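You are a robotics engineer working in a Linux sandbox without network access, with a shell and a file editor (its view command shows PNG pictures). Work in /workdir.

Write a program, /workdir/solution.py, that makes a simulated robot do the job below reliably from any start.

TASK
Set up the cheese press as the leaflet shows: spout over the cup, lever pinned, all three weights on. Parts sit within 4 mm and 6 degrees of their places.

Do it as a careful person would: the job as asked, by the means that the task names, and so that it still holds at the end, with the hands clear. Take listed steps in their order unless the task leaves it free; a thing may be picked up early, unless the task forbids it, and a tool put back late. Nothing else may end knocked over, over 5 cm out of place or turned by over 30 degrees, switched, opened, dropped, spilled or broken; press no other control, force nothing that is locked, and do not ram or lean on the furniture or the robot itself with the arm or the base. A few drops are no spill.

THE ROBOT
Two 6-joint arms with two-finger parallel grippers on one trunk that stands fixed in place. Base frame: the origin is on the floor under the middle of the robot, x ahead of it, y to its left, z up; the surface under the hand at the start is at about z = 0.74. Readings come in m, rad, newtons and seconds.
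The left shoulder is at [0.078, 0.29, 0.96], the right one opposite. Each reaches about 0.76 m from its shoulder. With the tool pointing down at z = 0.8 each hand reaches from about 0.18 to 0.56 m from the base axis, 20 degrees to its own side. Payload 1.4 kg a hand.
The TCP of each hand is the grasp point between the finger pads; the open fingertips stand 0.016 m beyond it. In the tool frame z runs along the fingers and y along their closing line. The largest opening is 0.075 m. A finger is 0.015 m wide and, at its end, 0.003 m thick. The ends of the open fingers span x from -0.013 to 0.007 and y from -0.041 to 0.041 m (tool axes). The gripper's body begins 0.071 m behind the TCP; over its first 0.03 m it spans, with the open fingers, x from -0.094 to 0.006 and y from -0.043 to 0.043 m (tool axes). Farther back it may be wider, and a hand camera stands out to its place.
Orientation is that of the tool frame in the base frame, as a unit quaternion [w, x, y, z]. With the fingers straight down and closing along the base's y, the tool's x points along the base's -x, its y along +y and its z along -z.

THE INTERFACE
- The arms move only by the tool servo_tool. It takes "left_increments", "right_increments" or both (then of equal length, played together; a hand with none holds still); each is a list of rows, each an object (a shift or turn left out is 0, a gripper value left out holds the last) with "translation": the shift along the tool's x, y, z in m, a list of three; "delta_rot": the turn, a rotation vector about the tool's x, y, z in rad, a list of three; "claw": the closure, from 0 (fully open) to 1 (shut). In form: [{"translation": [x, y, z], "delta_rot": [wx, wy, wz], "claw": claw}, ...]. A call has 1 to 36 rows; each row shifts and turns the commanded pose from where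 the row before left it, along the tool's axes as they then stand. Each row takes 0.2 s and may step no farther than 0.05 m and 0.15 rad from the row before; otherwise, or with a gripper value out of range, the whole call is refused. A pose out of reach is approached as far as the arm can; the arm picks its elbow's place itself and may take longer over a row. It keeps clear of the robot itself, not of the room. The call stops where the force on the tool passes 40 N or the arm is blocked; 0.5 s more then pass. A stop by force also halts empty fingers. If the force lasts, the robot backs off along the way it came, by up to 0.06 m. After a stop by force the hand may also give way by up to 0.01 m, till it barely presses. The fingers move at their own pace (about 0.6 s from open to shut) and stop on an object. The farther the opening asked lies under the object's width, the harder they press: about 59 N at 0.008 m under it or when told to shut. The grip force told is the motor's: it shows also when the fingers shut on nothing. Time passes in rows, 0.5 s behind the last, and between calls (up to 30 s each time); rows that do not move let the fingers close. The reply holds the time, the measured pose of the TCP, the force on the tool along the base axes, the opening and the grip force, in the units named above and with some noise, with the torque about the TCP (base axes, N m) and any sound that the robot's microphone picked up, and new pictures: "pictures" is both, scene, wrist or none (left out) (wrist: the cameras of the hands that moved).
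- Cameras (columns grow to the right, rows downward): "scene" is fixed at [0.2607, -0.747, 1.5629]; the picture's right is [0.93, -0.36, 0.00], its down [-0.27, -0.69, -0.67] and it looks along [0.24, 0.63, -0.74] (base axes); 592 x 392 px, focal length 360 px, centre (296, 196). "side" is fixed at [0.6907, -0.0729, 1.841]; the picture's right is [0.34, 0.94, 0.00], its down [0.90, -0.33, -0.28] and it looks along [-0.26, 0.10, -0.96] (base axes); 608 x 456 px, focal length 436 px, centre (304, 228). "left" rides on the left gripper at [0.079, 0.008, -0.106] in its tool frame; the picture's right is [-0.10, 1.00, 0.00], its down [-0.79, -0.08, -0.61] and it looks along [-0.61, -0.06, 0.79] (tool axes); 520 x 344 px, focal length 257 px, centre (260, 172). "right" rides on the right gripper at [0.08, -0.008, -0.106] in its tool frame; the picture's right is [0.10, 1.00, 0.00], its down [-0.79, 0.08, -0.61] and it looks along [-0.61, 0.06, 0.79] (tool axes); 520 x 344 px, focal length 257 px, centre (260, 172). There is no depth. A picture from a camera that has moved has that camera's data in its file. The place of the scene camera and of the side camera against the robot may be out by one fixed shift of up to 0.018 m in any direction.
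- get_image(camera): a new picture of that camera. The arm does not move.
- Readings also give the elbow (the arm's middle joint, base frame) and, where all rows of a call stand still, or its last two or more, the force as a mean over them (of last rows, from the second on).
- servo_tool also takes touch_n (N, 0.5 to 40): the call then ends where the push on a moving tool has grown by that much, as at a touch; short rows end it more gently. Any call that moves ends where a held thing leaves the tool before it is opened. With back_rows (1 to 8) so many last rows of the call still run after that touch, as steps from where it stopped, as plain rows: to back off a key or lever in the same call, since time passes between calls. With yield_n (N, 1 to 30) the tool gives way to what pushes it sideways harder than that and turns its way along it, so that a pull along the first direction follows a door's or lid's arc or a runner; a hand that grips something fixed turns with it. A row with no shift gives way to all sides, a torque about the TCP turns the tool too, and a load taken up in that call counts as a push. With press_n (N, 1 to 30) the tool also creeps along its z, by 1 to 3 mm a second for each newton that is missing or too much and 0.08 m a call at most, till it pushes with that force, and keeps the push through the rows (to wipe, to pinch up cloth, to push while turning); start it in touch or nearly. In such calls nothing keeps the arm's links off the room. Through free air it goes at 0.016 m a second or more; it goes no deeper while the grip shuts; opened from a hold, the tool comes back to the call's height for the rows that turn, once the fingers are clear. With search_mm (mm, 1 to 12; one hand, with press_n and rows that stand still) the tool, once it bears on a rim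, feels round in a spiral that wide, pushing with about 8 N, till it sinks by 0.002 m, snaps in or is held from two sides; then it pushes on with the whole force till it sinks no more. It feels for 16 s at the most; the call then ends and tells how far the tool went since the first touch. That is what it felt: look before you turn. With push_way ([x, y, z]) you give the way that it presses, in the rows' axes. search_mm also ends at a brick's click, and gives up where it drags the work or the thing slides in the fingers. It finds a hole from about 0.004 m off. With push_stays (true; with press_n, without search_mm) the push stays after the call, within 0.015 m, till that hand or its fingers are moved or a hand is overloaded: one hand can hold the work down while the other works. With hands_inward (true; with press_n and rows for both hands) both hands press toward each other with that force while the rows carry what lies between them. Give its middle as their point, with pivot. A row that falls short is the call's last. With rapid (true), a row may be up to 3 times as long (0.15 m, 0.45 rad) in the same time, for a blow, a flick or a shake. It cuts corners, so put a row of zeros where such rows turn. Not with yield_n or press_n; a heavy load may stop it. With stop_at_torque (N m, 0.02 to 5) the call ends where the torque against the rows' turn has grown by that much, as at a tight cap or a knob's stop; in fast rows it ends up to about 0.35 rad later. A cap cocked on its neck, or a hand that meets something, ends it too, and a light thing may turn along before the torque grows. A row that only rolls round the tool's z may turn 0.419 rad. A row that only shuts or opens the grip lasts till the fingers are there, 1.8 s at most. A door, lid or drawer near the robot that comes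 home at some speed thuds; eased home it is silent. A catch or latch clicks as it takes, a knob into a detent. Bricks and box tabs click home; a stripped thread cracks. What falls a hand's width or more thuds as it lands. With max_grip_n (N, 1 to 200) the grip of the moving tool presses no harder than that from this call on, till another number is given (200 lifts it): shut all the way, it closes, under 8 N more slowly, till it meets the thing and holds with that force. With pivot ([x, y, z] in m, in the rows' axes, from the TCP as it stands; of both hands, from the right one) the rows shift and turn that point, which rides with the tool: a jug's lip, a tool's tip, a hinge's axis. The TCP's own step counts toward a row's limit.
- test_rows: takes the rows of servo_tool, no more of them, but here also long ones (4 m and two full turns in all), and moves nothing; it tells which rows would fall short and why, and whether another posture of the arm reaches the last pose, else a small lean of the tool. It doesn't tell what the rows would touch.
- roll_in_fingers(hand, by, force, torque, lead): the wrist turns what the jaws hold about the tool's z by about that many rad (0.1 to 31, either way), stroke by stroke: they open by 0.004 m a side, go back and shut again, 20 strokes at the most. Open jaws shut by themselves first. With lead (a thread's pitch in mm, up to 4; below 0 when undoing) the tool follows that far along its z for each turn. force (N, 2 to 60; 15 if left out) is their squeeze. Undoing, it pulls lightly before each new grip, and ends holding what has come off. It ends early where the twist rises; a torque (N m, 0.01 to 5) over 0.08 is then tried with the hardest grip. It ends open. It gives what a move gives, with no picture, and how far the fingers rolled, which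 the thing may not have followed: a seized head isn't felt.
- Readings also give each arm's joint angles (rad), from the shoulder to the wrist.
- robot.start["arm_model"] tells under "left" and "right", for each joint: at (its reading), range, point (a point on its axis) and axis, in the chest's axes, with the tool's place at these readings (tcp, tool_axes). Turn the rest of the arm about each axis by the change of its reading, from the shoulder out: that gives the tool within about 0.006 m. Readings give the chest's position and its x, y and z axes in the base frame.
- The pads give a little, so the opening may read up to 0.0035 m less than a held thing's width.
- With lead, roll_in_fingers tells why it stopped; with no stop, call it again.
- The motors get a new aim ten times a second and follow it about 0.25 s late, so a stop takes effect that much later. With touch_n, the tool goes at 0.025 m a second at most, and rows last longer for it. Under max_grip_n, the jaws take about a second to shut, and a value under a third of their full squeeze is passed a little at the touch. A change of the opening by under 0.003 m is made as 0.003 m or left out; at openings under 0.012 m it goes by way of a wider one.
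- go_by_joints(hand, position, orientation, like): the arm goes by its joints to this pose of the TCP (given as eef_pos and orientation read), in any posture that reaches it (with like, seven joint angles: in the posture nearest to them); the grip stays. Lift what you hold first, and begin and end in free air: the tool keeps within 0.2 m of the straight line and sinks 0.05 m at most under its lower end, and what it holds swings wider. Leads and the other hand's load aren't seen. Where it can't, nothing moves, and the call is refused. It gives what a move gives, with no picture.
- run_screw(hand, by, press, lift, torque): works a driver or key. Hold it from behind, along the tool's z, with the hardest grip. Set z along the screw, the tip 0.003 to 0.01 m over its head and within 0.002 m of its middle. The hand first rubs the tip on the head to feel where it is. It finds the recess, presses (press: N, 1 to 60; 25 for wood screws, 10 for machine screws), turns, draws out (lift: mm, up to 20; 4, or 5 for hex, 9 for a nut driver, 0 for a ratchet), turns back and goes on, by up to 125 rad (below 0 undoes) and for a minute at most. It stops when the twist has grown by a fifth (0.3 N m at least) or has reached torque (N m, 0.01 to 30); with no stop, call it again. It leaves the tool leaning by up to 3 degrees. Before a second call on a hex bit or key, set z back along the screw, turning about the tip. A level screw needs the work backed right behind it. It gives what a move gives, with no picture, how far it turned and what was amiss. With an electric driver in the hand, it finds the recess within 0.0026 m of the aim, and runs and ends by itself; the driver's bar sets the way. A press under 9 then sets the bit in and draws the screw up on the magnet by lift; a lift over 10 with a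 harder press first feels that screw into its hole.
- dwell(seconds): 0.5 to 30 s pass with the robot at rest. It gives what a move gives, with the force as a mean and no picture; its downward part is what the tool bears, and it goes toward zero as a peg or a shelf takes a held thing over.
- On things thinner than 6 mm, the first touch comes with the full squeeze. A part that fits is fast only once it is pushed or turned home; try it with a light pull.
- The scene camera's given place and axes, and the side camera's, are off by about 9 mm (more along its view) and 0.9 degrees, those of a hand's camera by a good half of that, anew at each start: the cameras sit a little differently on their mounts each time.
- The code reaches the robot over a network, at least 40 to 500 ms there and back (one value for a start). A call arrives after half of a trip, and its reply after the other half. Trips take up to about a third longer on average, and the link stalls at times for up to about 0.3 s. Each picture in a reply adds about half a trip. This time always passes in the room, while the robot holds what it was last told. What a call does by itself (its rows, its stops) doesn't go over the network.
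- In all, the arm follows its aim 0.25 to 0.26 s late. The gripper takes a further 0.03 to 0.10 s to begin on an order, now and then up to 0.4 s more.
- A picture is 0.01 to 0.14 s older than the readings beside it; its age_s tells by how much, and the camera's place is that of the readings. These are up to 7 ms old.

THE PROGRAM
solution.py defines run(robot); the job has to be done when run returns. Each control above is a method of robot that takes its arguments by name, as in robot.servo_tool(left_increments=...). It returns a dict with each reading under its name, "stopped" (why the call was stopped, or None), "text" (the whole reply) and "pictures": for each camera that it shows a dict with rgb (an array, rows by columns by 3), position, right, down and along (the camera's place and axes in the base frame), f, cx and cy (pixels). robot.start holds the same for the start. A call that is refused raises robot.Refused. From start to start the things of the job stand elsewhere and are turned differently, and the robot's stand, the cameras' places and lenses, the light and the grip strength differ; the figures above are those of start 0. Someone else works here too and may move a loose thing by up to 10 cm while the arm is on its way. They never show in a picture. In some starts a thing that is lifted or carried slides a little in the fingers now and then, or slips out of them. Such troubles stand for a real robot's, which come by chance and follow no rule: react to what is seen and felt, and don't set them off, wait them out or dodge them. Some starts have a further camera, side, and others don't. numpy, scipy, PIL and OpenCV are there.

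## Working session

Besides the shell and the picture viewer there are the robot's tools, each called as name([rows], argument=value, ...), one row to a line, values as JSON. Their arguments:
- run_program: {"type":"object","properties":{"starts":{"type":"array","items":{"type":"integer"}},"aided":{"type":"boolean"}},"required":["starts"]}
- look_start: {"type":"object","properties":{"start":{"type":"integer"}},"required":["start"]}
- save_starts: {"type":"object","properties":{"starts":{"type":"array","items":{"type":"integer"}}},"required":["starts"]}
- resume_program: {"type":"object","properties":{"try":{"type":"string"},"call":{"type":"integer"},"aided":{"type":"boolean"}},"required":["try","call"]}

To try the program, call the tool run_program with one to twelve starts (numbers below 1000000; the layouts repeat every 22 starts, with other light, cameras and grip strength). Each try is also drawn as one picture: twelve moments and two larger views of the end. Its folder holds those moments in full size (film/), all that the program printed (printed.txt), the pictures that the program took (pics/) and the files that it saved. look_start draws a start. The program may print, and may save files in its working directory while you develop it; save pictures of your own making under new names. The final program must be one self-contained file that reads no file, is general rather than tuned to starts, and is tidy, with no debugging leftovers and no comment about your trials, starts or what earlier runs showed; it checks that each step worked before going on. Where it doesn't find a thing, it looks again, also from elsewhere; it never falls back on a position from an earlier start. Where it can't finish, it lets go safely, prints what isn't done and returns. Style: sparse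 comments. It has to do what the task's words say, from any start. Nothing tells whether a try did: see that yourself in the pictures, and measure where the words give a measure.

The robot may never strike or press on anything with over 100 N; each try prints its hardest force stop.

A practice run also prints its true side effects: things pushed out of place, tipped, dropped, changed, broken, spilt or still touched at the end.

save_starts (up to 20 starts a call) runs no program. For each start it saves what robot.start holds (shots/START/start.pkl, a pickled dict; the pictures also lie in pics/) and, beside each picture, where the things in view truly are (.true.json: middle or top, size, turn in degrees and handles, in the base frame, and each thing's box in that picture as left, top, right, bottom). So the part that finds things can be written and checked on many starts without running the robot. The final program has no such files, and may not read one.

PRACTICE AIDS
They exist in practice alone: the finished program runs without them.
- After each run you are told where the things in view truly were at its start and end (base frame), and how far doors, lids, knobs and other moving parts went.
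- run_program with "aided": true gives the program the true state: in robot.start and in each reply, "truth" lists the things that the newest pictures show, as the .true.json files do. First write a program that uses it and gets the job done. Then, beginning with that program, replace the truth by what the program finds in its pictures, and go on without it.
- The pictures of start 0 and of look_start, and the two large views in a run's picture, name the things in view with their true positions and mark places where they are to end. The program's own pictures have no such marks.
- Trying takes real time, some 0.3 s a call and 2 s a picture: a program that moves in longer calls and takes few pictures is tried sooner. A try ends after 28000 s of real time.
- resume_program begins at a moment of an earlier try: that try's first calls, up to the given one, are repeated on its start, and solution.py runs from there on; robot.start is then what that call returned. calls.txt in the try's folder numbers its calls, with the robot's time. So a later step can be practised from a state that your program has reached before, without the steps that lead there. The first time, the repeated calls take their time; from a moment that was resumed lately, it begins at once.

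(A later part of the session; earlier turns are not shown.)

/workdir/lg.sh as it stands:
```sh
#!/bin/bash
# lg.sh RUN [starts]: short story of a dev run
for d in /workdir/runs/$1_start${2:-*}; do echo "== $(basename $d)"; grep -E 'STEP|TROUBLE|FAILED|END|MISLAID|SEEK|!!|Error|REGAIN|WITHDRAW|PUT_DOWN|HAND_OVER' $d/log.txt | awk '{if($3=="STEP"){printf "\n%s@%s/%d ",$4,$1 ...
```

run_program(starts=[186,187,188,189,190,191,192,193,194,195], aided=false)

```text
start 186: the program ran to its end; ended at 1002 s after 548 calls; force stops 0; side effects: none; picture: runs/022_start186/film.png
truly, at the start (base frame, m): cheese press base middle [0.528, 0.14, 0.844], turned -96.0 degrees; whey cup middle [0.323, 0.23, 0.757], turned -84.0 degrees; drip pan middle [0.456, 0.47, 0.75], turned -18.0 degrees; curd mold middle [0.64, 0.432, 0.77], turned 128.0 degrees; follower middle [0.337, -0.01, 0.757], turned -87.0 degrees; guide post middle [0.647, -0.087, 0.831], turned -134.0 degrees; cross bar middle [0.437, -0.162, 0.749], turned 93.0 degrees; plunger middle [0.362, -0.39, 0.78], turned -31.0 degrees; press lever middle [0.523, -0.236, 0.75], turned -90.0 degrees; pivot pin middle [0.323, 0.09, 0.749], turned 68.0 degrees; weight spindle middle [0.735, -0.277, 0.78], turned 153.0 degrees; iron weight middle [0.337, -0.123, 0.748], turned 50.0 degrees; iron weight middle [0.325, -0.289, 0.748], turned -114.0 degrees; iron weight middle [0.584, -0.389, 0.748], turned -115.0 degrees
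truly, at the end (base frame, m): cheese press base middle [0.529, 0.14, 0.844], turned -96.0 degrees; whey cup middle [0.448, 0.148, 0.763], turned -59.0 degrees; drip pan middle [0.539, 0.138, 0.798], turned -96.0 degrees; curd mold middle [0.56, 0.135, 0.822], turned 108.0 degrees; follower middle [0.56, 0.135, 0.847], turned -24.0 degrees; guide post middle [0.55, 0.047, 0.857], turned -96.0 degrees; cross bar middle [0.56, 0.137, 0.889], turned 83.0 degrees; plunger middle [0.56, 0.137, 0.903], turned 83.0 degrees; press lever middle [0.554, 0.081, 0.925], turned -96.0 degrees; pivot pin middle [0.561, 0.226, 0.928], turned -96.0 degrees; weight spindle middle [0.538, -0.064, 0.954], turned 142.0 degrees; iron weight middle [0.539, -0.064, 0.942], turned 129.0 degrees; iron weight middle [0.539, -0.064, 0.958], turned -150.0 degrees; iron weight middle [0.539, -0.065, 0.973], turned -75.0 degrees
The press is set up.

start 187: the program ran to its end; ended at 885 s after 491 calls; force stops 0; side effects: none; picture: runs/022_start187/film.png
truly, at the start (base frame, m): cheese press base middle [0.51, 0.056, 0.844], turned -88.0 degrees; whey cup middle [0.333, 0.171, 0.757], turned -97.0 degrees; drip pan middle [0.407, 0.429, 0.75], turned -25.0 degrees; curd mold middle [0.58, 0.382, 0.77], turned -78.0 degrees; follower middle [0.314, -0.07, 0.757], turned -91.0 degrees; guide post middle [0.553, -0.134, 0.831], turned 159.0 degrees; cross bar middle [0.417, -0.403, 0.749], turned 94.0 degrees; plunger middle [0.44, -0.194, 0.78], turned -130.0 degrees; press lever middle [0.495, -0.264, 0.75], turned -93.0 degrees; pivot pin middle [0.494, 0.257, 0.749], turned 172.0 degrees; weight spindle middle [0.799, -0.27, 0.78], turned 72.0 degrees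; iron weight middle [0.353, -0.178, 0.748], turned 17.0 degrees; iron weight middle [0.311, -0.271, 0.748], turned -77.0 degrees; iron weight middle [0.312, -0.376, 0.748], turned 162.0 degrees
truly, at the end (base frame, m): cheese press base middle [0.51, 0.056, 0.844], turned -88.0 degrees; whey cup middle [0.428, 0.052, 0.763], turned -62.0 degrees; drip pan middle [0.523, 0.058, 0.798], turned -87.0 degrees; curd mold middle [0.543, 0.058, 0.822], turned -108.0 degrees; follower middle [0.543, 0.057, 0.847], turned -56.0 degrees; guide post middle [0.545, -0.033, 0.857], turned -88.0 degrees; cross bar middle [0.542, 0.057, 0.889], turned -88.0 degrees; plunger middle [0.542, 0.058, 0.903], turned -88.0 degrees; press lever middle [0.544, 0.001, 0.925], turned -88.0 degrees; pivot pin middle [0.53, 0.146, 0.928], turned -88.0 degrees; weight spindle middle [0.55, -0.144, 0.954], turned 94.0 degrees; iron weight middle [0.549, -0.145, 0.942], turned 100.0 degrees; iron weight middle [0.551, -0.144, 0.958], turned 3.0 degrees; iron weight middle [0.55, -0.145, 0.973], turned -82.0 degrees
The press is set up.

start 188: the program ran to its end; ended at 965 s after 538 calls; force stops 0; side effects: none; picture: runs/022_start188/film.png
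truly, at the start (base frame, m): cheese press base middle [0.553, 0.128, 0.844], turned -95.0 degrees; whey cup middle [0.368, 0.245, 0.757], turned 172.0 degrees; drip pan middle [0.317, 0.376, 0.75], turned -179.0 degrees; curd mold middle [0.505, 0.398, 0.77], turned 125.0 degrees; follower middle [0.36, 0.047, 0.757], turned 2.0 degrees; guide post middle [0.568, -0.063, 0.831], turned -4.0 degrees; cross bar middle [0.398, -0.21, 0.749], turned 82.0 degrees; plunger middle [0.651, -0.128, 0.78], turned -141.0 degrees; press lever middle [0.496, -0.24, 0.75], turned -95.0 degrees; pivot pin middle [0.318, 0.143, 0.749], turned -34.0 degrees; weight spindle middle [0.642, -0.277, 0.78], turned -55.0 degrees; iron weight middle [0.342, -0.417, 0.748], turned 54.0 degrees; iron weight middle [0.631, -0.406, 0.748], turned -57.0 degrees; iron weight middle [0.314, -0.179, 0.748], turned -1.0 degrees
truly, at the end (base frame, m): cheese press base middle [0.553, 0.128, 0.844], turned -95.0 degrees; whey cup middle [0.47, 0.136, 0.763], turned 169.0 degrees; drip pan middle [0.562, 0.127, 0.798], turned -95.0 degrees; curd mold middle [0.58, 0.126, 0.822], turned 79.0 degrees; follower middle [0.581, 0.126, 0.847], turned 1.0 degrees; guide post middle [0.576, 0.035, 0.857], turned 85.0 degrees; cross bar middle [0.585, 0.125, 0.889], turned 85.0 degrees; plunger middle [0.584, 0.126, 0.903], turned -95.0 degrees; press lever middle [0.579, 0.07, 0.925], turned -95.0 degrees; pivot pin middle [0.583, 0.215, 0.928], turned -95.0 degrees; weight spindle middle [0.567, -0.075, 0.954], turned -48.0 degrees; iron weight middle [0.567, -0.076, 0.958], turned 43.0 degrees; iron weight middle [0.566, -0.076, 0.973], turned -17.0 degrees; iron weight middle [0.567, -0.074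, 0.942], turned -54.0 degrees
The press is set up.

start 189: the program ran to its end; ended at 589 s after 223 calls; force stops 0; side effects: none; picture: runs/022_start189/film.png
truly, at the start (base frame, m): cheese press base middle [0.605, -0.01, 0.844], turned -90.0 degrees; whey cup middle [0.573, 0.202, 0.757], turned -26.0 degrees; drip pan middle [0.492, 0.368, 0.75], turned 158.0 degrees; curd mold middle [0.718, 0.38, 0.77], turned 125.0 degrees; follower middle [0.413, -0.177, 0.757], turned -150.0 degrees; guide post middle [0.686, -0.452, 0.831], turned 61.0 degrees; cross bar middle [0.53, -0.306, 0.749], turned -90.0 degrees; plunger middle [0.77, -0.028, 0.78], turned 29.0 degrees; press lever middle [0.585, -0.369, 0.75], turned -92.0 degrees; pivot pin middle [0.422, -0.035, 0.749], turned 99.0 degrees; weight spindle middle [0.756, -0.223, 0.78], turned 85.0 degrees; iron weight middle [0.435, 0.114, 0.748], turned -35.0 degrees; iron weight middle [0.396, -0.364, 0.748], turned -84.0 degrees; iron weight middle [0.447, -0.5, 0.748], turned -146.0 degrees
truly, at the end (base frame, m): cheese press base middle [0.605, -0.01, 0.844], turned -90.0 degrees; whey cup middle [0.505, 0.192, 0.757], turned -32.0 degrees; drip pan middle [0.492, 0.368, 0.75], turned 158.0 degrees; curd mold middle [0.718, 0.38, 0.77], turned 125.0 degrees; follower middle [0.413, -0.177, 0.757], turned -150.0 degrees; guide post middle [0.686, -0.452, 0.831], turned 61.0 degrees; cross bar middle [0.53, -0.306, 0.749], turned -90.0 degrees; plunger middle [0.767, 0.176, 0.751], turned 145.0 degrees; press lever middle [0.778, -0.051, 0.747], turned -98.0 degrees; pivot pin middle [0.422, -0.035, 0.749], turned 99.0 degrees; weight spindle middle [0.73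, -0.199, 0.754], turned 5.0 degrees; iron weight middle [0.435, 0.114, 0.748], turned -35.0 degrees; iron weight middle [0.396, -0.364, 0.748], turned -84.0 degrees; iron weight middle [0.447, -0.5, 0.748], turned -146.0 degrees
Stopped: cup: no free way
Not done: cup, pan, mold, follower, post, bar, plunger, lever, pin, spindle, weight 1, weight 2, weight 3

start 190: the program ran to its end; ended at 975 s after 559 calls; force stops 0; side effects: none; picture: runs/022_start190/film.png
truly, at the start (base frame, m): cheese press base middle [0.503, -0.029, 0.844], turned -93.0 degrees; whey cup middle [0.319, 0.102, 0.757], turned 65.0 degrees; drip pan middle [0.498, 0.253, 0.75], turned -27.0 degrees; curd mold middle [0.677, 0.227, 0.77], turned 44.0 degrees; follower middle [0.327, -0.163, 0.757], turned -101.0 degrees; guide post middle [0.551, -0.222, 0.831], turned 170.0 degrees; cross bar middle [0.439, -0.396, 0.749], turned -90.0 degrees; plunger middle [0.665, -0.443, 0.78], turned 164.0 degrees; press lever middle [0.494, -0.372, 0.75], turned -92.0 degrees; pivot pin middle [0.321, -0.042, 0.749], turned -4.0 degrees; weight spindle middle [0.651, -0.22, 0.78], turned 81.0 degrees; iron weight middle [0.306, -0.288, 0.748], turned -85.0 degrees; iron weight middle [0.324, -0.403, 0.748], turned -33.0 degrees; iron weight middle [0.393, -0.581, 0.748], turned 61.0 degrees
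truly, at the end (base frame, m): cheese press base middle [0.503, -0.029, 0.844], turned -93.0 degrees; whey cup middle [0.42, -0.025, 0.763], turned 1.0 degrees; drip pan middle [0.514, -0.03, 0.798], turned -93.0 degrees; curd mold middle [0.536, -0.03, 0.822], turned 22.0 degrees; follower middle [0.537, -0.029, 0.847], turned -127.0 degrees; guide post middle [0.53, -0.121, 0.857], turned -93.0 degrees; cross bar middle [0.534, -0.031, 0.889], turned 87.0 degrees; plunger middle [0.534, -0.031, 0.903], turned -93.0 degrees; press lever middle [0.531, -0.087, 0.925], turned -93.0 degrees; pivot pin middle [0.53, 0.059, 0.928], turned -93.0 degrees; weight spindle middle [0.525, -0.233, 0.954], turned 45.0 degrees; iron weight middle [0.525, -0.233, 0.958], turned -5.0 degrees; iron weight middle [0.526, -0.232, 0.942], turned -34.0 degrees; iron weight middle [0.526, -0.233, 0.973], turned 109.0 degrees
The press is set up.

start 191: the program ran to its end; ended at 953 s after 487 calls; force stops 0; side effects: none; picture: runs/022_start191/film.png
truly, at the start (base frame, m): cheese press base middle [0.559, 0.139, 0.844], turned -88.0 degrees; whey cup middle [0.421, 0.359, 0.757], turned 5.0 degrees; drip pan middle [0.495, 0.552, 0.75], turned 132.0 degrees; curd mold middle [0.688, 0.356, 0.77], turned -18.0 degrees; follower middle [0.363, 0.109, 0.757], turned 117.0 degrees; guide post middle [0.743, -0.177, 0.831], turned 39.0 degrees; cross bar middle [0.434, -0.298, 0.749], turned -101.0 degrees; plunger middle [0.598, -0.059, 0.78], turned 99.0 degrees; press lever middle [0.543, -0.191, 0.75], turned -92.0 degrees; pivot pin middle [0.386, 0.284, 0.749], turned 70.0 degrees; weight spindle middle [0.714, -0.038, 0.78], turned -69.0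 degrees; iron weight middle [0.381, -0.09, 0.748], turned -158.0 degrees; iron weight middle [0.471, -0.121, 0.748], turned 37.0 degrees; iron weight middle [0.338, -0.297, 0.748], turned -77.0 degrees
truly, at the end (base frame, m): cheese press base middle [0.559, 0.139, 0.844], turned -88.0 degrees; whey cup middle [0.478, 0.135, 0.763], turned -7.0 degrees; drip pan middle [0.57, 0.14, 0.798], turned -88.0 degrees; curd mold middle [0.589, 0.14, 0.822], turned -38.0 degrees; follower middle [0.59, 0.139, 0.847], turned 148.0 degrees; guide post middle [0.592, 0.05, 0.857], turned 92.0 degrees; cross bar middle [0.59, 0.14, 0.889], turned -89.0 degrees; plunger middle [0.589, 0.141, 0.904], turned 91.0 degrees; press lever middle [0.591, 0.085, 0.927], turned -88.0 degrees; pivot pin middle [0.579, 0.23, 0.927], turned -88.0 degrees; weight spindle middle [0.682, -0.15, 0.754], turned -177.0 degrees; iron weight middle [0.381, -0.09, 0.748], turned -158.0 degrees; iron weight middle [0.471, -0.121, 0.748], turned 37.0 degrees; iron weight middle [0.338, -0.297, 0.748], turned -77.0 degrees
Stopped: spindle: no way to grip it
Not done: spindle, weight 1, weight 2, weight 3

start 192: the program ran to its end; ended at 1067 s after 539 calls; force stops 0; side effects: none; picture: runs/022_start192/film.png
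truly, at the start (base frame, m): cheese press base middle [0.612, 0.001, 0.844], turned -97.0 degrees; whey cup middle [0.408, 0.108, 0.757], turned -105.0 degrees; drip pan middle [0.478, 0.267, 0.75], turned -58.0 degrees; curd mold middle [0.698, 0.279, 0.77], turned 0.0 degrees; follower middle [0.409, -0.057, 0.757], turned 24.0 degrees; guide post middle [0.542, -0.434, 0.776], turned -180.0 degrees; cross bar middle [0.532, -0.42, 0.749], turned -89.0 degrees; plunger middle [0.64, -0.224, 0.78], turned -138.0 degrees; press lever middle [0.583, -0.391, 0.75], turned -90.0 degrees; pivot pin middle [0.554, 0.146, 0.749], turned -92.0 degrees; weight spindle middle [0.453, -0.449, 0.77], turned -54.0 degrees; iron weight middle [0.451, -0.201, 0.748], turned -169.0 degrees; iron weight middle [0.408, -0.283, 0.748], turned -103.0 degrees; iron weight middle [0.427, -0.376, 0.748], turned -80.0 degrees
truly, at the end (base frame, m): cheese press base middle [0.612, 0.001, 0.844], turned -97.0 degrees; whey cup middle [0.532, 0.012, 0.763], turned -140.0 degrees; drip pan middle [0.623, -0.001, 0.798], turned -97.0 degrees; curd mold middle [0.644, -0.003, 0.822], turned -51.0 degrees; follower middle [0.645, -0.003, 0.847], turned 15.0 degrees; guide post middle [0.632, -0.092, 0.857], turned -96.0 degrees; cross bar middle [0.643, -0.003, 0.889], turned -97.0 degrees; plunger middle [0.643, -0.003, 0.903], turned -97.0 degrees; press lever middle [0.637, -0.058, 0.925], turned -97.0 degrees; pivot pin middle [0.645, 0.087, 0.928], turned -97.0 degrees; weight spindle middle [0.62, -0.203, 0.954], turned -37.0 degrees; iron weight middle [0.621, -0.203, 0.973], turned -176.0 degrees; iron weight middle [0.621, -0.203, 0.942], turned -108.0 degrees; iron weight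 middle [0.621, -0.203, 0.958], turned -27.0 degrees
The press is set up.

start 193: the program ran to its end; ended at 1092 s after 562 calls; force stops 0; side effects: none; picture: runs/022_start193/film.png
truly, at the start (base frame, m): cheese press base middle [0.479, 0.087, 0.844], turned -93.0 degrees; whey cup middle [0.657, 0.247, 0.757], turned -122.0 degrees; drip pan middle [0.387, 0.391, 0.75], turned -126.0 degrees; curd mold middle [0.64, 0.36, 0.77], turned -7.0 degrees; follower middle [0.296, 0.127, 0.757], turned 97.0 degrees; guide post middle [0.659, 0.016, 0.831], turned 20.0 degrees; cross bar middle [0.421, -0.22, 0.749], turned -98.0 degrees; plunger middle [0.402, -0.37, 0.78], turned 82.0 degrees; press lever middle [0.497, -0.233, 0.75], turned -92.0 degrees; pivot pin middle [0.319, 0.262, 0.749], turned -74.0 degrees; weight spindle middle [0.768, -0.151, 0.78], turned -55.0 degrees; iron weight middle [0.419, -0.484, 0.748], turned 100.0 degrees; iron weight middle [0.317, -0.225, 0.748], turned -70.0 degrees; iron weight middle [0.312, -0.364, 0.748], turned -53.0 degrees
truly, at the end (base frame, m): cheese press base middle [0.479, 0.087, 0.844], turned -93.0 degrees; whey cup middle [0.399, 0.09, 0.763], turned -122.0 degrees; drip pan middle [0.488, 0.086, 0.798], turned -93.0 degrees; curd mold middle [0.509, 0.086, 0.822], turned -48.0 degrees; follower middle [0.51, 0.086, 0.847], turned 100.0 degrees; guide post middle [0.505, -0.005, 0.857], turned 87.0 degrees; cross bar middle [0.51, 0.085, 0.889], turned -93.0 degrees; plunger middle [0.51, 0.085, 0.903], turned 87.0 degrees; press lever middle [0.507, 0.029, 0.925], turned -93.0 degrees; pivot pin middle [0.506, 0.175, 0.928], turned -93.0 degrees; weight spindle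 middle [0.5, -0.116, 0.954], turned -47.0 degrees; iron weight middle [0.499, -0.117, 0.973], turned 133.0 degrees; iron weight middle [0.5, -0.116, 0.942], turned -106.0 degrees; iron weight middle [0.501, -0.116, 0.958], turned -89.0 degrees
The press is set up.

start 194: the program ran to its end; ended at 1024 s after 592 calls; force stops 0; side effects: none; picture: runs/022_start194/film.png
truly, at the start (base frame, m): cheese press base middle [0.554, 0.144, 0.844], turned -95.0 degrees; whey cup middle [0.356, 0.258, 0.757], turned -65.0 degrees; drip pan middle [0.372, 0.503, 0.75], turned -100.0 degrees; curd mold middle [0.576, 0.494, 0.77], turned -137.0 degrees; follower middle [0.359, 0.046, 0.757], turned -105.0 degrees; guide post middle [0.445, -0.092, 0.776], turned 0.0 degrees; cross bar middle [0.438, -0.188, 0.749], turned -93.0 degrees; plunger middle [0.664, -0.106, 0.78], turned 143.0 degrees; press lever middle [0.49, -0.182, 0.75], turned -90.0 degrees; pivot pin middle [0.338, 0.153, 0.749], turned 0.0 degrees; weight spindle middle [0.443, -0.367, 0.78], turned -104.0 degrees; iron weight middle [0.325, -0.085, 0.748], turned -62.0 degrees; iron weight middle [0.354, -0.163, 0.748], turned -3.0 degrees; iron weight middle [0.33, -0.322, 0.748], turned 172.0 degrees
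truly, at the end (base frame, m): cheese press base middle [0.554, 0.144, 0.844], turned -95.0 degrees; whey cup middle [0.474, 0.15, 0.763], turned -61.0 degrees; drip pan middle [0.567, 0.142, 0.798], turned -94.0 degrees; curd mold middle [0.587, 0.14, 0.822], turned -167.0 degrees; follower middle [0.586, 0.142, 0.847], turned -96.0 degrees; guide post middle [0.578, 0.051, 0.857], turned 85.0 degrees; cross bar middle [0.586, 0.142, 0.889], turned 85.0 degrees; plunger middle [0.585, 0.142, 0.903], turned 85.0 degrees; press lever middle [0.581, 0.086, 0.925], turned -95.0 degrees; pivot pin middle [0.584, 0.232, 0.928], turned -95.0 degrees; weight spindle middle [0.569, -0.059, 0.954], turned -72.0 degrees; iron weight middle [0.57, -0.061, 0.973], turned -135.0 degrees; iron weight middle [0.57, -0.06, 0.942], turned 73.0 degrees; iron weight middle [0.57, -0.06, 0.958], turned 144.0 degrees
The press is set up.

start 195: the program ran to its end; ended at 944 s after 514 calls; force stops 0; side effects: none; picture: runs/022_start195/film.png
truly, at the start (base frame, m): cheese press base middle [0.444, -0.04, 0.844], turned -90.0 degrees; whey cup middle [0.274, 0.053, 0.757], turned -58.0 degrees; drip pan middle [0.334, 0.294, 0.75], turned 171.0 degrees; curd mold middle [0.526, 0.334, 0.77], turned 116.0 degrees; follower middle [0.244, -0.105, 0.757], turned -151.0 degrees; guide post middle [0.529, -0.219, 0.831], turned -45.0 degrees; cross bar middle [0.371, -0.397, 0.749], turned -89.0 degrees; plunger middle [0.583, -0.368, 0.78], turned -39.0 degrees; press lever middle [0.426, -0.362, 0.75], turned -90.0 degrees; pivot pin middle [0.426, 0.152, 0.749], turned 95.0 degrees; weight spindle middle [0.642, -0.529, 0.78], turned 103.0 degrees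; iron weight middle [0.284, -0.244, 0.748], turned -97.0 degrees; iron weight middle [0.338, -0.58, 0.748], turned 120.0 degrees; iron weight middle [0.28, -0.355, 0.748], turned 92.0 degrees
truly, at the end (base frame, m): cheese press base middle [0.444, -0.04, 0.844], turned -90.0 degrees; whey cup middle [0.362, -0.039, 0.763], turned -2.0 degrees; drip pan middle [0.456, -0.039, 0.798], turned -89.0 degrees; curd mold middle [0.476, -0.04, 0.822], turned 74.0 degrees; follower middle [0.477, -0.039, 0.847], turned 148.0 degrees; guide post middle [0.475, -0.13, 0.857], turned -90.0 degrees; cross bar middle [0.475, -0.04, 0.889], turned 90.0 degrees; plunger middle [0.475, -0.039, 0.903], turned -90.0 degrees; press lever middle [0.476, -0.095, 0.925], turned -90.0 degrees; pivot pin middle [0.466, 0.05, 0.928], turned -90.0 degrees; weight spindle middle [0.476, -0.241, 0.954], turned 123.0 degrees; iron weight middle [0.477, -0.241, 0.958], turned -43.0 degrees; iron weight middle [0.477, -0.24, 0.973], turned 166.0 degrees; iron weight middle [0.476, -0.24, 0.942], turned -130.0 degrees
The press is set up.
```

```bash
cd /workdir && W=600 ./lg.sh 022 | cut -c1-700
```

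```text
== 022_start186

cup@43/108 
pan@66/162 
mold@93/202 
follower@119/242 
post@144/278 
bar@176/333 |188 HAND_OVER bar left
plunger@227/426 |237 PUT_DOWN plunger right
lever@276/519 |285 HAND_OVER lever right
pin@321/598 |327 MISLAID pin|328 TROUBLE pin: it has moved|328 SEEK pin|340 PUT_DOWN pin right
spindle@418/773 
weight@449/830 
weight@480/885 
weight@511/931 
inspect@541/976 |548 END cpu 96 mem 302

== 022_start187

cup@44/113 
pan@68/166 
mold@92/202 
follower@120/244 
post@149/283 
bar@181/342 |190 !! servo_tool {'stopped': 'stopped in row 7 (right hand): the held th|190 TROUBLE bar: stopped in row 7 (right hand): the held thing left the t|190 SEEK bar|200 HAND_OVER bar right
plunger@243/469 
lever@274/520 
pin@305/569 
spindle@370/668 
weight@402/727 
weight@432/778 
weight@460/821 
inspect@484/861 |491 END cpu 90 mem 304

== 022_start188

cup@44/105 
pan@72/163 
mold@98/202 
follower@128/242 
post@164/309 |172 !! servo_tool {'stopped': 'stopped in row 7 (right hand): the held th|172 TROUBLE post: stopped in row 7 (right hand): the held thing left the |172 SEEK post
bar@207/385 |217 HAND_OVER bar left
plunger@257/472 |268 PUT_DOWN plunger right
lever@308/563 |317 HAND_OVER lever right
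pin@352/641 
spindle@415/741 
weight@445/796 
weight@475/849 
weight@505/895 
inspect@531/933 |538 END cpu 91 mem 302

== 022_start189
|46 SEEK plunger
plunger(aside)@48/163 |48 TROUBLE plunger: no way to grip it|48 SEEK plunger
lever(aside)@121/361 |121 TROUBLE lever: no way to grip it|121 TROUBLE lever: no way to grip it|121 TROUBLE lever: no way to grip it|121 TROUBLE lever: no way to grip it|121 TROUBLE lever: no way to grip it|121 TROUBLE lever: no way to grip it|121 TROUBLE lever: no way to grip it|121 TROUBLE lever: no way to grip it|121 TROUBLE lever: no way to grip it|121 TROUBLE lever: no way to grip it|121 FAILED lever|121 TROUBLE plunger: no way to grip it|124 SEEK plunger|129 MISLAID lever|129 TROUBLE plunger: no way to grip it|129 FAILED plunger
lever(aside)@129/397 |129 TROUBLE lever: no way to grip it|129 SEEK lever|132 MISLAID spindle|132 TROUBLE lever: no way to grip it|132 SEEK lever|134 TROUBLE lever: no way to grip it|134 FAILED lever
spindle(aside)@134/423 |134 TROUBLE spindle: no way to grip it|134 SEEK spindle|136 TROUBLE spindle: no way to grip it|136 SEEK spindle|138 TROUBLE spindle: no way to grip it|138 FAILED spindle
cup@138/439 |147 PUT_DOWN cup left|164 TROUBLE cup: no free way|164 TROUBLE cup: no free way|164 TROUBLE cup: no free way|164 PUT_DOWN cup left|180 TROUBLE cup: no free way|180 TROUBLE cup: no free way|180 TROUBLE cup: no free way|180 PUT_DOWN cup left|197 TROUBLE cup: no free way|197 TROUBLE cup: no free way|197 TROUBLE cup: no free way|197 PUT_DOWN cup left|214 TROUBLE cup: no free way|214 FAILED cup
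cup(aside)@214/571 |214 PUT_DOWN cup left|223 END cpu 120 mem 367

== 022_start190

cup@43/99 
pan@70/165 |78 !! servo_tool {'stopped': 'stopped in row 7 (left hand): the held thi|78 TROUBLE pan: stopped in row 7 (left hand): the held thing left the to|78 SEEK pan
mold@108/226 
follower@137/266 
post@173/317 
bar@203/366 |204 !! servo_tool {'left hand out of reach, approached as far as the arm |205 !! servo_tool {'left hand out of reach, approached as far as the arm |205 TROUBLE bar: out of reach|206 !! servo_tool {'left hand out of reach, approached as far as the arm |207 !! servo_tool {'left hand out of reach, approached as far as the arm |207 TROUBLE bar: out of reach|217 HAND_OVER bar right
plunger@256/469 |265 PUT_DOWN plunger right
lever@306/556 |315 HAND_OVER lever right
pin@353/641 |364 PUT_DOWN pin right
spindle@441/779 
weight@473/833 
weight@502/880 
weight@530/921 
inspect@555/958 |559 END cpu 114 mem 306

== 022_start191

spindle(aside)@43/106 |51 PUT_DOWN spindle right
cup@59/155 
pan@82/192 |90 PUT_DOWN pan left
mold@126/264 
follower@156/308 
post@182/346 
bar@211/400 |220 HAND_OVER bar left
plunger@261/486 
lever@292/542 |303 HAND_OVER lever right
pin@340/625 |349 PUT_DOWN pin left
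spindle@420/753 |460 TROUBLE spindle: it is not in its place|463 MISLAID spindle|463 TROUBLE spindle: it has moved|463 SEEK spindle|472 TROUBLE spindle: no way to grip it|472 SEEK spindle|474 TROUBLE spindle: no way to grip it|474 SEEK spindle|476 TROUBLE spindle: no way to grip it|476 SEEK spindle|478 TROUBLE spindle: no way to grip it|478 SEEK spindle|480 TROUBLE spindle: no way to grip it|480 SEEK spindle|482 TROUBLE spindle: no way to grip it|482 SEEK spindle|484 TROUBLE spindle: no way to grip it|484 SEEK spindle|486 TROUBLE spindle: no way to grip it|486 FAILED spindle|487 END cpu 132 me

== 022_start192

cup@44/115 
pan@70/186 
mold@97/234 |121 WITHDRAW mold gap 3.0
follower@142/308 
post@171/361 |179 PUT_DOWN post right
bar@218/452 |227 HAND_OVER bar right
plunger@269/557 |278 PUT_DOWN plunger right
lever@315/655 |325 HAND_OVER lever right
pin@358/742 
spindle@420/841 
weight@450/903 
weight@478/957 
weight@505/1002 
inspect@535/1050 |539 END cpu 102 mem 359

== 022_start193

cup@43/110 
pan@72/181 
mold@96/223 
follower@125/273 
post@150/315 |159 !! servo_tool {'stopped': 'stopped in row 8 (right hand): the held th|159 TROUBLE post: stopped in row 8 (right hand): the held thing left the |159 SEEK post
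bar@194/418 
plunger@232/488 |241 PUT_DOWN plunger right
lever@280/586 
pin@311/643 |321 PUT_DOWN pin left|340 PUT_DOWN pin left|360 PUT_DOWN pin left
spindle@434/844 
weight@466/908 
weight@498/968 
weight@530/1022 
inspect@555/1068 |562 END cpu 92 mem 297

== 022_start194

cup@43/91 |63 WITHDRAW cup gap 3.3
pan@84/171 
mold@109/212 
follower@135/248 |144 !! servo_tool {'stopped': 'stopped in row 13 (left hand): the held th|144 TROUBLE follower: stopped in row 13 (left hand): the held thing left |144 SEEK follower
post@174/312 |182 PUT_DOWN post left
bar@229/407 |239 HAND_OVER bar right
plunger@283/497 |293 PUT_DOWN plunger right
lever@328/582 |339 HAND_OVER lever right
pin@379/663 |391 PUT_DOWN pin right
spindle@471/813 
weight@505/872 
weight@533/921 
weight@559/961 
inspect@585/999 |592 END cpu 125 mem 308

== 022_start195
|43 SEEK weight 3
cup@47/146 
pan@74/194 
mold@99/236 |123 WITHDRAW mold gap 4.4
follower@146/321 
post@174/366 
bar@206/416 
plunger@243/483 
lever@273/536 
pin@305/585 |317 PUT_DOWN pin left
spindle@391/716 
weight@424/775 
weight@454/830 
weight@483/876 
inspect@507/914 |514 END cpu 101 mem 308
```

```bash
cd /workdir && grep -v "glide" runs/022_start189/log.txt | sed -n '20,260p' | cut -c1-190
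```

```text
  24   63.4     look r  
  25   66.9     travel right (0.291 -0.439 1.034) pitch 13 
  26   72.5     travel left (0.587 0.159 1.017) pitch 37 
  28   79.3     travel left (0.479 0.092 1.004) pitch 24 
  30   85.0     travel left (0.517 0.038 1.024) pitch 50 
  32   90.0     travel left (0.468 0.126 1.002) pitch 30 
  34   95.5     travel left (0.471 0.058 1.012) pitch 43 
  35   95.5   calibrated left dq [-0.2 -0.1  0.5  0.5 -1.4  0.3] t [ 6.   4.3 -0.4] base  [1.7s]
  36  101.9     travel left (0.255 0.381 0.983) pitch 1 
  37  101.9     look l  
  38  106.0     travel left (0.537 0.408 1.003) pitch 26 
  39  106.0     look l  
  40  111.9     travel left (0.245 0.421 1.000) pitch 6 
  41  111.9     look l  
  42  117.9     travel left (0.269 0.478 0.991) pitch 10 
  43  117.9     look l  
  44  123.5     travel left (0.508 0.184 1.000) pitch 32 
  45  123.5     look l bas:80 
  46  128.0     travel left (0.293 0.439 1.029) pitch 10 
  46  128.0   find leaflet True [903.4  43.8 873.6] tilt 0  0.82 
  46  128.0   find bar True [ 531.8 -300.1  749. ] tilt 0  0.70 
  46  128.0   find mold True [720.7 382.5 769.4] tilt 0  0.78 
  46  128.0   find pan True [493.1 371.8 749.5] tilt 0  0.63 
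  46  128.0   find follower True [ 413.6 -170.3  756.6] tilt 0  0.72 
  46  128.0   find lever True [ 586.6 -362.7  750. ] tilt 0  0.80 
  46  128.0   find rack True [ 682.5 -310.3  752.5] tilt 0  0.76 
  46  128.0   find post True [ 686.6 -446.3  831. ] tilt 0  0.74 
  46  128.0   find cup True [574.2 203.1 756.8] tilt 0  0.47 
  46  128.0   find weight 1 True [ 448.9 -495.1  747.5] tilt 0  0.90 
  46  128.0   find weight 2 True [ 397.  -358.7  747.5] tilt 0  0.86 
  46  128.0   find weight 3 True [435.9 114.3 747.5] tilt 0  0.57 [5.3s]
  46  128.0   find plunger False [ 0.  0. 40.] tilt 0  0.00 [7.0s]
  46  128.0   find spindle True [ 755.7 -218.5  780. ] tilt 0  0.69 
  46  128.0   find pin True [424.1 -28.4 749. ] tilt 0  0.73 
  46  128.0   find plunger False [ 0.  0. 40.] tilt 0  0.00 [6.1s]
  46  128.0   SEEK plunger
  47  163.9     travel left (0.587 -0.049 1.021) pitch 48 
  48  163.9     look l bas:84 lea:93 spi:80 
  48  163.9   find plunger True [754.9 -24.9 780. ] tilt 180  0.64 [4.0s]
  48  163.9 STEP plunger(aside)
  48  163.9   plan None 
  48  163.9   plan None 
  48  163.9   plan None 
  48  163.9   plan None [2.3s]
  48  163.9   TROUBLE plunger: no way to grip it
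  48  163.9   SEEK plunger
  49  180.2     travel left (0.290 0.440 1.030) pitch 10 
  50  186.1     travel right (0.612 -0.149 0.996) pitch 26 
  51  186.1     look r bas:82 lea:96 bar:65 fol:71 lev:97 rac:98 
  51  186.1   find plunger True [770.2 -23.1 780. ] tilt 0  0.73 
  51  186.1   plan None 
  51  186.1   plan None 
  51  186.1   plan lever: fit cost 10.7 right (0.581 -0.412 0.763) pitch 20 
  51  186.1   plan lever: fit cost 7.2 right (0.579 -0.452 0.766) pitch 17 [1.7s]
  51  186.1   TAKE lever right
  53  202.8     travel right (0.568 -0.459 0.818) pitch 17 
  54  202.8     look r bar:82 lev:90 rac:79 pos:79 wei:88 
  56  205.2     look r bar:77 lev:90 rac:76 pos:89 wei:89 
  60  211.4     grip right 0.0 -> 13.4 mm 60 N 
  62  213.7     look r bas?0 bar:83 lev:92 rac:78 pos:76 wei:90 
  62  213.7   plan lever: fit cost 0.0 right (0.578 -0.450 0.814) pitch 18 
  63  223.9     travel right (0.770 -0.227 0.956) pitch 82 
  64  223.9     look r bas?0 lea:97 lev:84 plu?0 
  65  231.1     travel left (0.606 0.023 0.863) pitch 40 
  66  231.1     look l bas:78 lea:94 lev:88 rac:41 plu:79 pin:89 
  72  242.0     look l bas:75 lea:92 lev:84 rac:40 plu:83 pin:86 
  72  242.0   plan lever: fit cost 0.0 right (0.769 -0.192 0.950) pitch 81 
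  73  250.2     travel left (0.292 0.440 1.031) pitch 10 
  74  251.6     travel right (0.772 -0.192 0.959) pitch 81 
  75  251.6     look r bas?0 lea:99 lev:85 plu?0 
  76  259.0     travel left (0.628 0.014 0.900) pitch 69 
  77  259.0     look l bas:77 lea:94 lev:85 plu:83 spi:95 
  83  269.7     look l bas:78 lea:94 lev:87 plu:81 spi:84 
  83  269.7   plan lever: fit cost 0.0 right (0.767 -0.156 0.949) pitch 80 
  84  278.8     travel left (0.291 0.440 1.031) pitch 10 
  85  281.9     travel right (0.718 -0.153 0.955) pitch 80 
  86  281.9     look r bas?0 lea:99 lev:84 plu?0 spi:84 
  87  288.9     travel left (0.633 0.169 0.841) pitch 46 
  88  288.9     look l bas:80 lea:97 lev:91 cup:79 plu:79 pin:85 
  94  299.8     look l bas:80 lea:82 lev:88 cup:79 plu:76 pin:84 
  94  299.8   plan lever: fit cost 0.0 right (0.723 -0.115 0.950) pitch 80 
  95  307.4     travel left (0.291 0.439 1.030) pitch 10 
  96  310.3     travel right (0.752 -0.122 0.955) pitch 81 
  97  310.3     look r bas?0 lea:99 lev:82 plu?0 
  98  316.6     travel left (0.609 0.194 0.838) pitch 56 
  99  316.6     look l bas:78 lea:92 lev:83 cup:71 plu:75 pin:88 
 107  330.0     look l bas:77 lea:95 lev:86 cup:69 plu:77 pin:87 
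 107  330.0   plan lever: fit cost 0.0 right (0.743 -0.086 0.952) pitch 80 
 108  337.6     travel left (0.290 0.439 1.031) pitch 10 
 109  340.2     travel right (0.752 -0.090 0.954) pitch 80 
 110  340.2     look r bas?0 lea:99 lev:83 plu?0 
 111  346.6     travel left (0.600 0.214 0.875) pitch 31 
 112  346.6     look l bas:85 lea:94 lev:88 cup:58 wei:94 plu:76 
 121  361.2     look l bas:79 lea:96 lev:88 cup:59 wei:94 plu:75 
 121  361.2 STEP lever(aside)
 121  361.2   plan None 
 121  361.2   plan None 
 121  361.2   plan None 
 121  361.2   plan None 
 121  361.2   TROUBLE lever: no way to grip it
 121  361.2   plan None 
 121  361.2   plan None 
 121  361.2   plan None 
 121  361.2   plan None 
 121  361.2   TROUBLE lever: no way to grip it
 121  361.2   plan None 
 121  361.2   plan None 
 121  361.2   plan None 
 121  361.2   plan None 
 121  361.2   TROUBLE lever: no way to grip it
 121  361.2   plan None 
 121  361.2   plan None 
 121  361.2   plan None 
 121  361.2   plan None 
 121  361.2   TROUBLE lever: no way to grip it
 121  361.2   plan None 
 121  361.2   plan None 
 121  361.2   plan None 
 121  361.2   plan None 
 121  361.2   TROUBLE lever: no way to grip it
 121  361.2   plan None 
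 121  361.2   plan None 
 121  361.2   plan None 
 121  361.2   plan None 
 121  361.2   TROUBLE lever: no way to grip it
 121  361.2   plan None 
 121  361.2   plan None 
 121  361.2   plan None 
 121  361.2   plan None 
 121  361.2   TROUBLE lever: no way to grip it
 121  361.2   plan None 
 121  361.2   plan None 
 121  361.2   plan None 
 121  361.2   plan None 
 121  361.2   TROUBLE lever: no way to grip it
 121  361.2   plan None 
 121  361.2   plan None 
 121  361.2   plan None 
 121  361.2   plan None 
 121  361.2   TROUBLE lever: no way to grip it
 121  361.2   plan None 
 121  361.2   plan None 
 121  361.2   plan None 
 121  361.2   plan None 
 121  361.2   TROUBLE lever: no way to grip it
 121  361.2 FAILED lever
 121  361.2   TROUBLE plunger: no way to grip it
 123  370.6     grip right 46.0 -> 46.2 mm 0 N 
 124  372.7   SEEK plunger
 125  378.7     travel right (0.289 -0.439 1.035) pitch 13 
 126  386.0     travel left (0.619 0.172 1.009) pitch 46 
 127  386.0     look l bas:85 lea:85 mol:93 cup:40 
 127  386.0   find plunger False [780.1 137.  779.7] tilt 0  0.75 [3.5s]
 128  397.0     travel left (0.615 0.199 1.027) pitch 38 
 129  397.0   MISLAID lever
 129  397.0     look l bas:87 lea:92 cup:59 wei:99 pin:47 
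 129  397.0   find lever True [777.7 -46.5 747.1] tilt 90  0.89 
 129  397.0   find plunger True [769.2 180.2 750.9] tilt 89  0.77 
 129  397.0   plan None 
 129  397.0   plan None 
 129  397.0   TROUBLE plunger: no way to grip it
 129  397.0 FAILED plunger
 129  397.0 STEP lever(aside)
 129  397.0   plan None 
 129  397.0   plan None 
 129  397.0   TROUBLE lever: no way to grip it
 129  397.0   SEEK lever
 130  410.0     travel left (0.291 0.438 1.030) pitch 10 
 131  414.9     travel right (0.600 -0.155 1.026) pitch 41 
 132  414.9   MISLAID spindle
 132  414.9     look r bas:72 lea:87 bar:92 rac:77 wei:88 pin:72 
 132  414.9   find lever True [777.7 -45.9 750. ] tilt 90  0.82 
 132  414.9   find plunger True [769.1 180.4 750.9] tilt 89  0.72 
 132  414.9   find spindle True [ 731.2 -195.2  754.4] tilt 106  0.63 [2.2s]
 132  414.9   plan None 
 132  414.9   plan None 
 132  414.9   TROUBLE lever: no way to grip it
 132  414.9   SEEK lever
 133  423.6     travel right (0.583 -0.173 1.027) pitch 52 
 134  423.6     look r bas:70 lea:95 bar:87 rac:92 spi:59 pin:59 
 134  423.6   find lever True [777.4 -47.8 750. ] tilt 90  0.83 
 134  423.6   plan None 
 134  423.6   plan None 
 134  423.6   TROUBLE lever: no way to grip it
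 134  423.6 FAILED lever
 134  423.6 STEP spindle(aside)
 134  423.6   plan None 
 134  423.6   plan None 
 134  423.6   TROUBLE spindle: no way to grip it
 134  423.6   SEEK spindle
 135  431.1     travel right (0.566 -0.207 1.022) pitch 48 
 136  431.1     look r bas:67 bar:86 fol:58 rac:81 
 136  431.1   find lever True [778.4 -40.3 750.1] tilt 90  0.81 
 136  431.1   find spindle True [ 731.6 -194.2  754.4] tilt 106  0.65 [2.1s]
 136  431.1   plan None 
 136  431.1   plan None 
 136  431.1   TROUBLE spindle: no way to grip it
 136  431.1   SEEK spindle
 137  439.6     travel right (0.580 -0.195 1.007) pitch 44 
 138  439.6     look r bas:77 bar:79 lev:77 rac:84 wei:93 pin:72 
 138  439.6   find spindle True [ 731.9 -194.3  754.4] tilt 105  0.67 
 138  439.6   plan None 
 138  439.6   plan None 
 138  439.6   TROUBLE spindle: no way to grip it
 138  439.6 FAILED spindle
 138  439.6 STEP cup
 138  439.6   plan cup: relay cost 2.1 left (0.572 0.206 0.762) pitch 45 
 139  449.9     travel right (0.290 -0.439 1.036) pitch 13 
 139  449.9   TAKE cup left
 140  455.2     travel left (0.531 0.210 0.799) pitch 44 
 141  455.2     look l bas:78 lea:83 mol:86 pan:83 cup:65 plu:63 
 143  457.7     look l bas:78 lea:76 mol:85 pan:44 cup:66 plu:59 
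 145  462.7     grip left 0.0 -> 51.9 mm 15 N 
 147  465.0     look l bas:79 mol:76 cup:83 
 147  465.0   plan cup: relay cost 2.1 left (0.571 0.206 0.804) pitch 44 
 147  465.0   PUT_DOWN cup left
 148  468.4     travel left (0.497 0.201 0.797) pitch 45 
 149  468.4     look l bas:71 mol:89 pan:85 cup:81 wei:87 
 154  476.7     grip left 75.0 -> 74.8 mm 0 N 
 156  478.7     look l bas:78 mol:88 pan:74 lev:41 cup:70 wei:91 
 156  478.7   plan cup: fit cost 0.8 left (0.500 0.200 0.767) pitch 45 
 156  478.7   TAKE cup left
 157  481.5     travel left (0.498 0.200 0.820) pitch 45 
 158  481.5     look l bas:76 mol:78 pan:97 lev:50 cup:59 wei:84 
 160  484.0     look l bas:75 mol:84 pan:73 lev:55 cup:67 wei:90 
 162  488.7     grip left 0.0 -> 52.2 mm 9 N 
 164  490.9     look l bas:74 mol:83 pan:84 cup:81 wei:86 
 164  490.9   plan cup: fit cost 0.8 left (0.496 0.199 0.810) pitch 44 
 164  490.9   FIT cup left
 164  490.9   TROUBLE cup: no free way
 164  490.9   plan cup: fit cost 0.8 left (0.496 0.199 0.810) pitch 44 
 164  490.9   FIT cup left
 164  490.9   TROUBLE cup: no free way
 164  490.9   plan cup: fit cost 0.8 left (0.496 0.199 0.810) pitch 44 
 164  490.9   FIT cup left
 164  490.9   TROUBLE cup: no free way
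 164  490.9   plan cup: relay cost 2.1 left (0.496 0.199 0.810) pitch 44 
 164  490.9   PUT_DOWN cup left
 165  495.5     travel left (0.493 0.202 0.799) pitch 45 
 166  495.5     look l bas:74 mol:84 pan:76 cup:81 wei:88 
 170  502.8     grip left 75.0 -> 75.0 mm 0 N 
```

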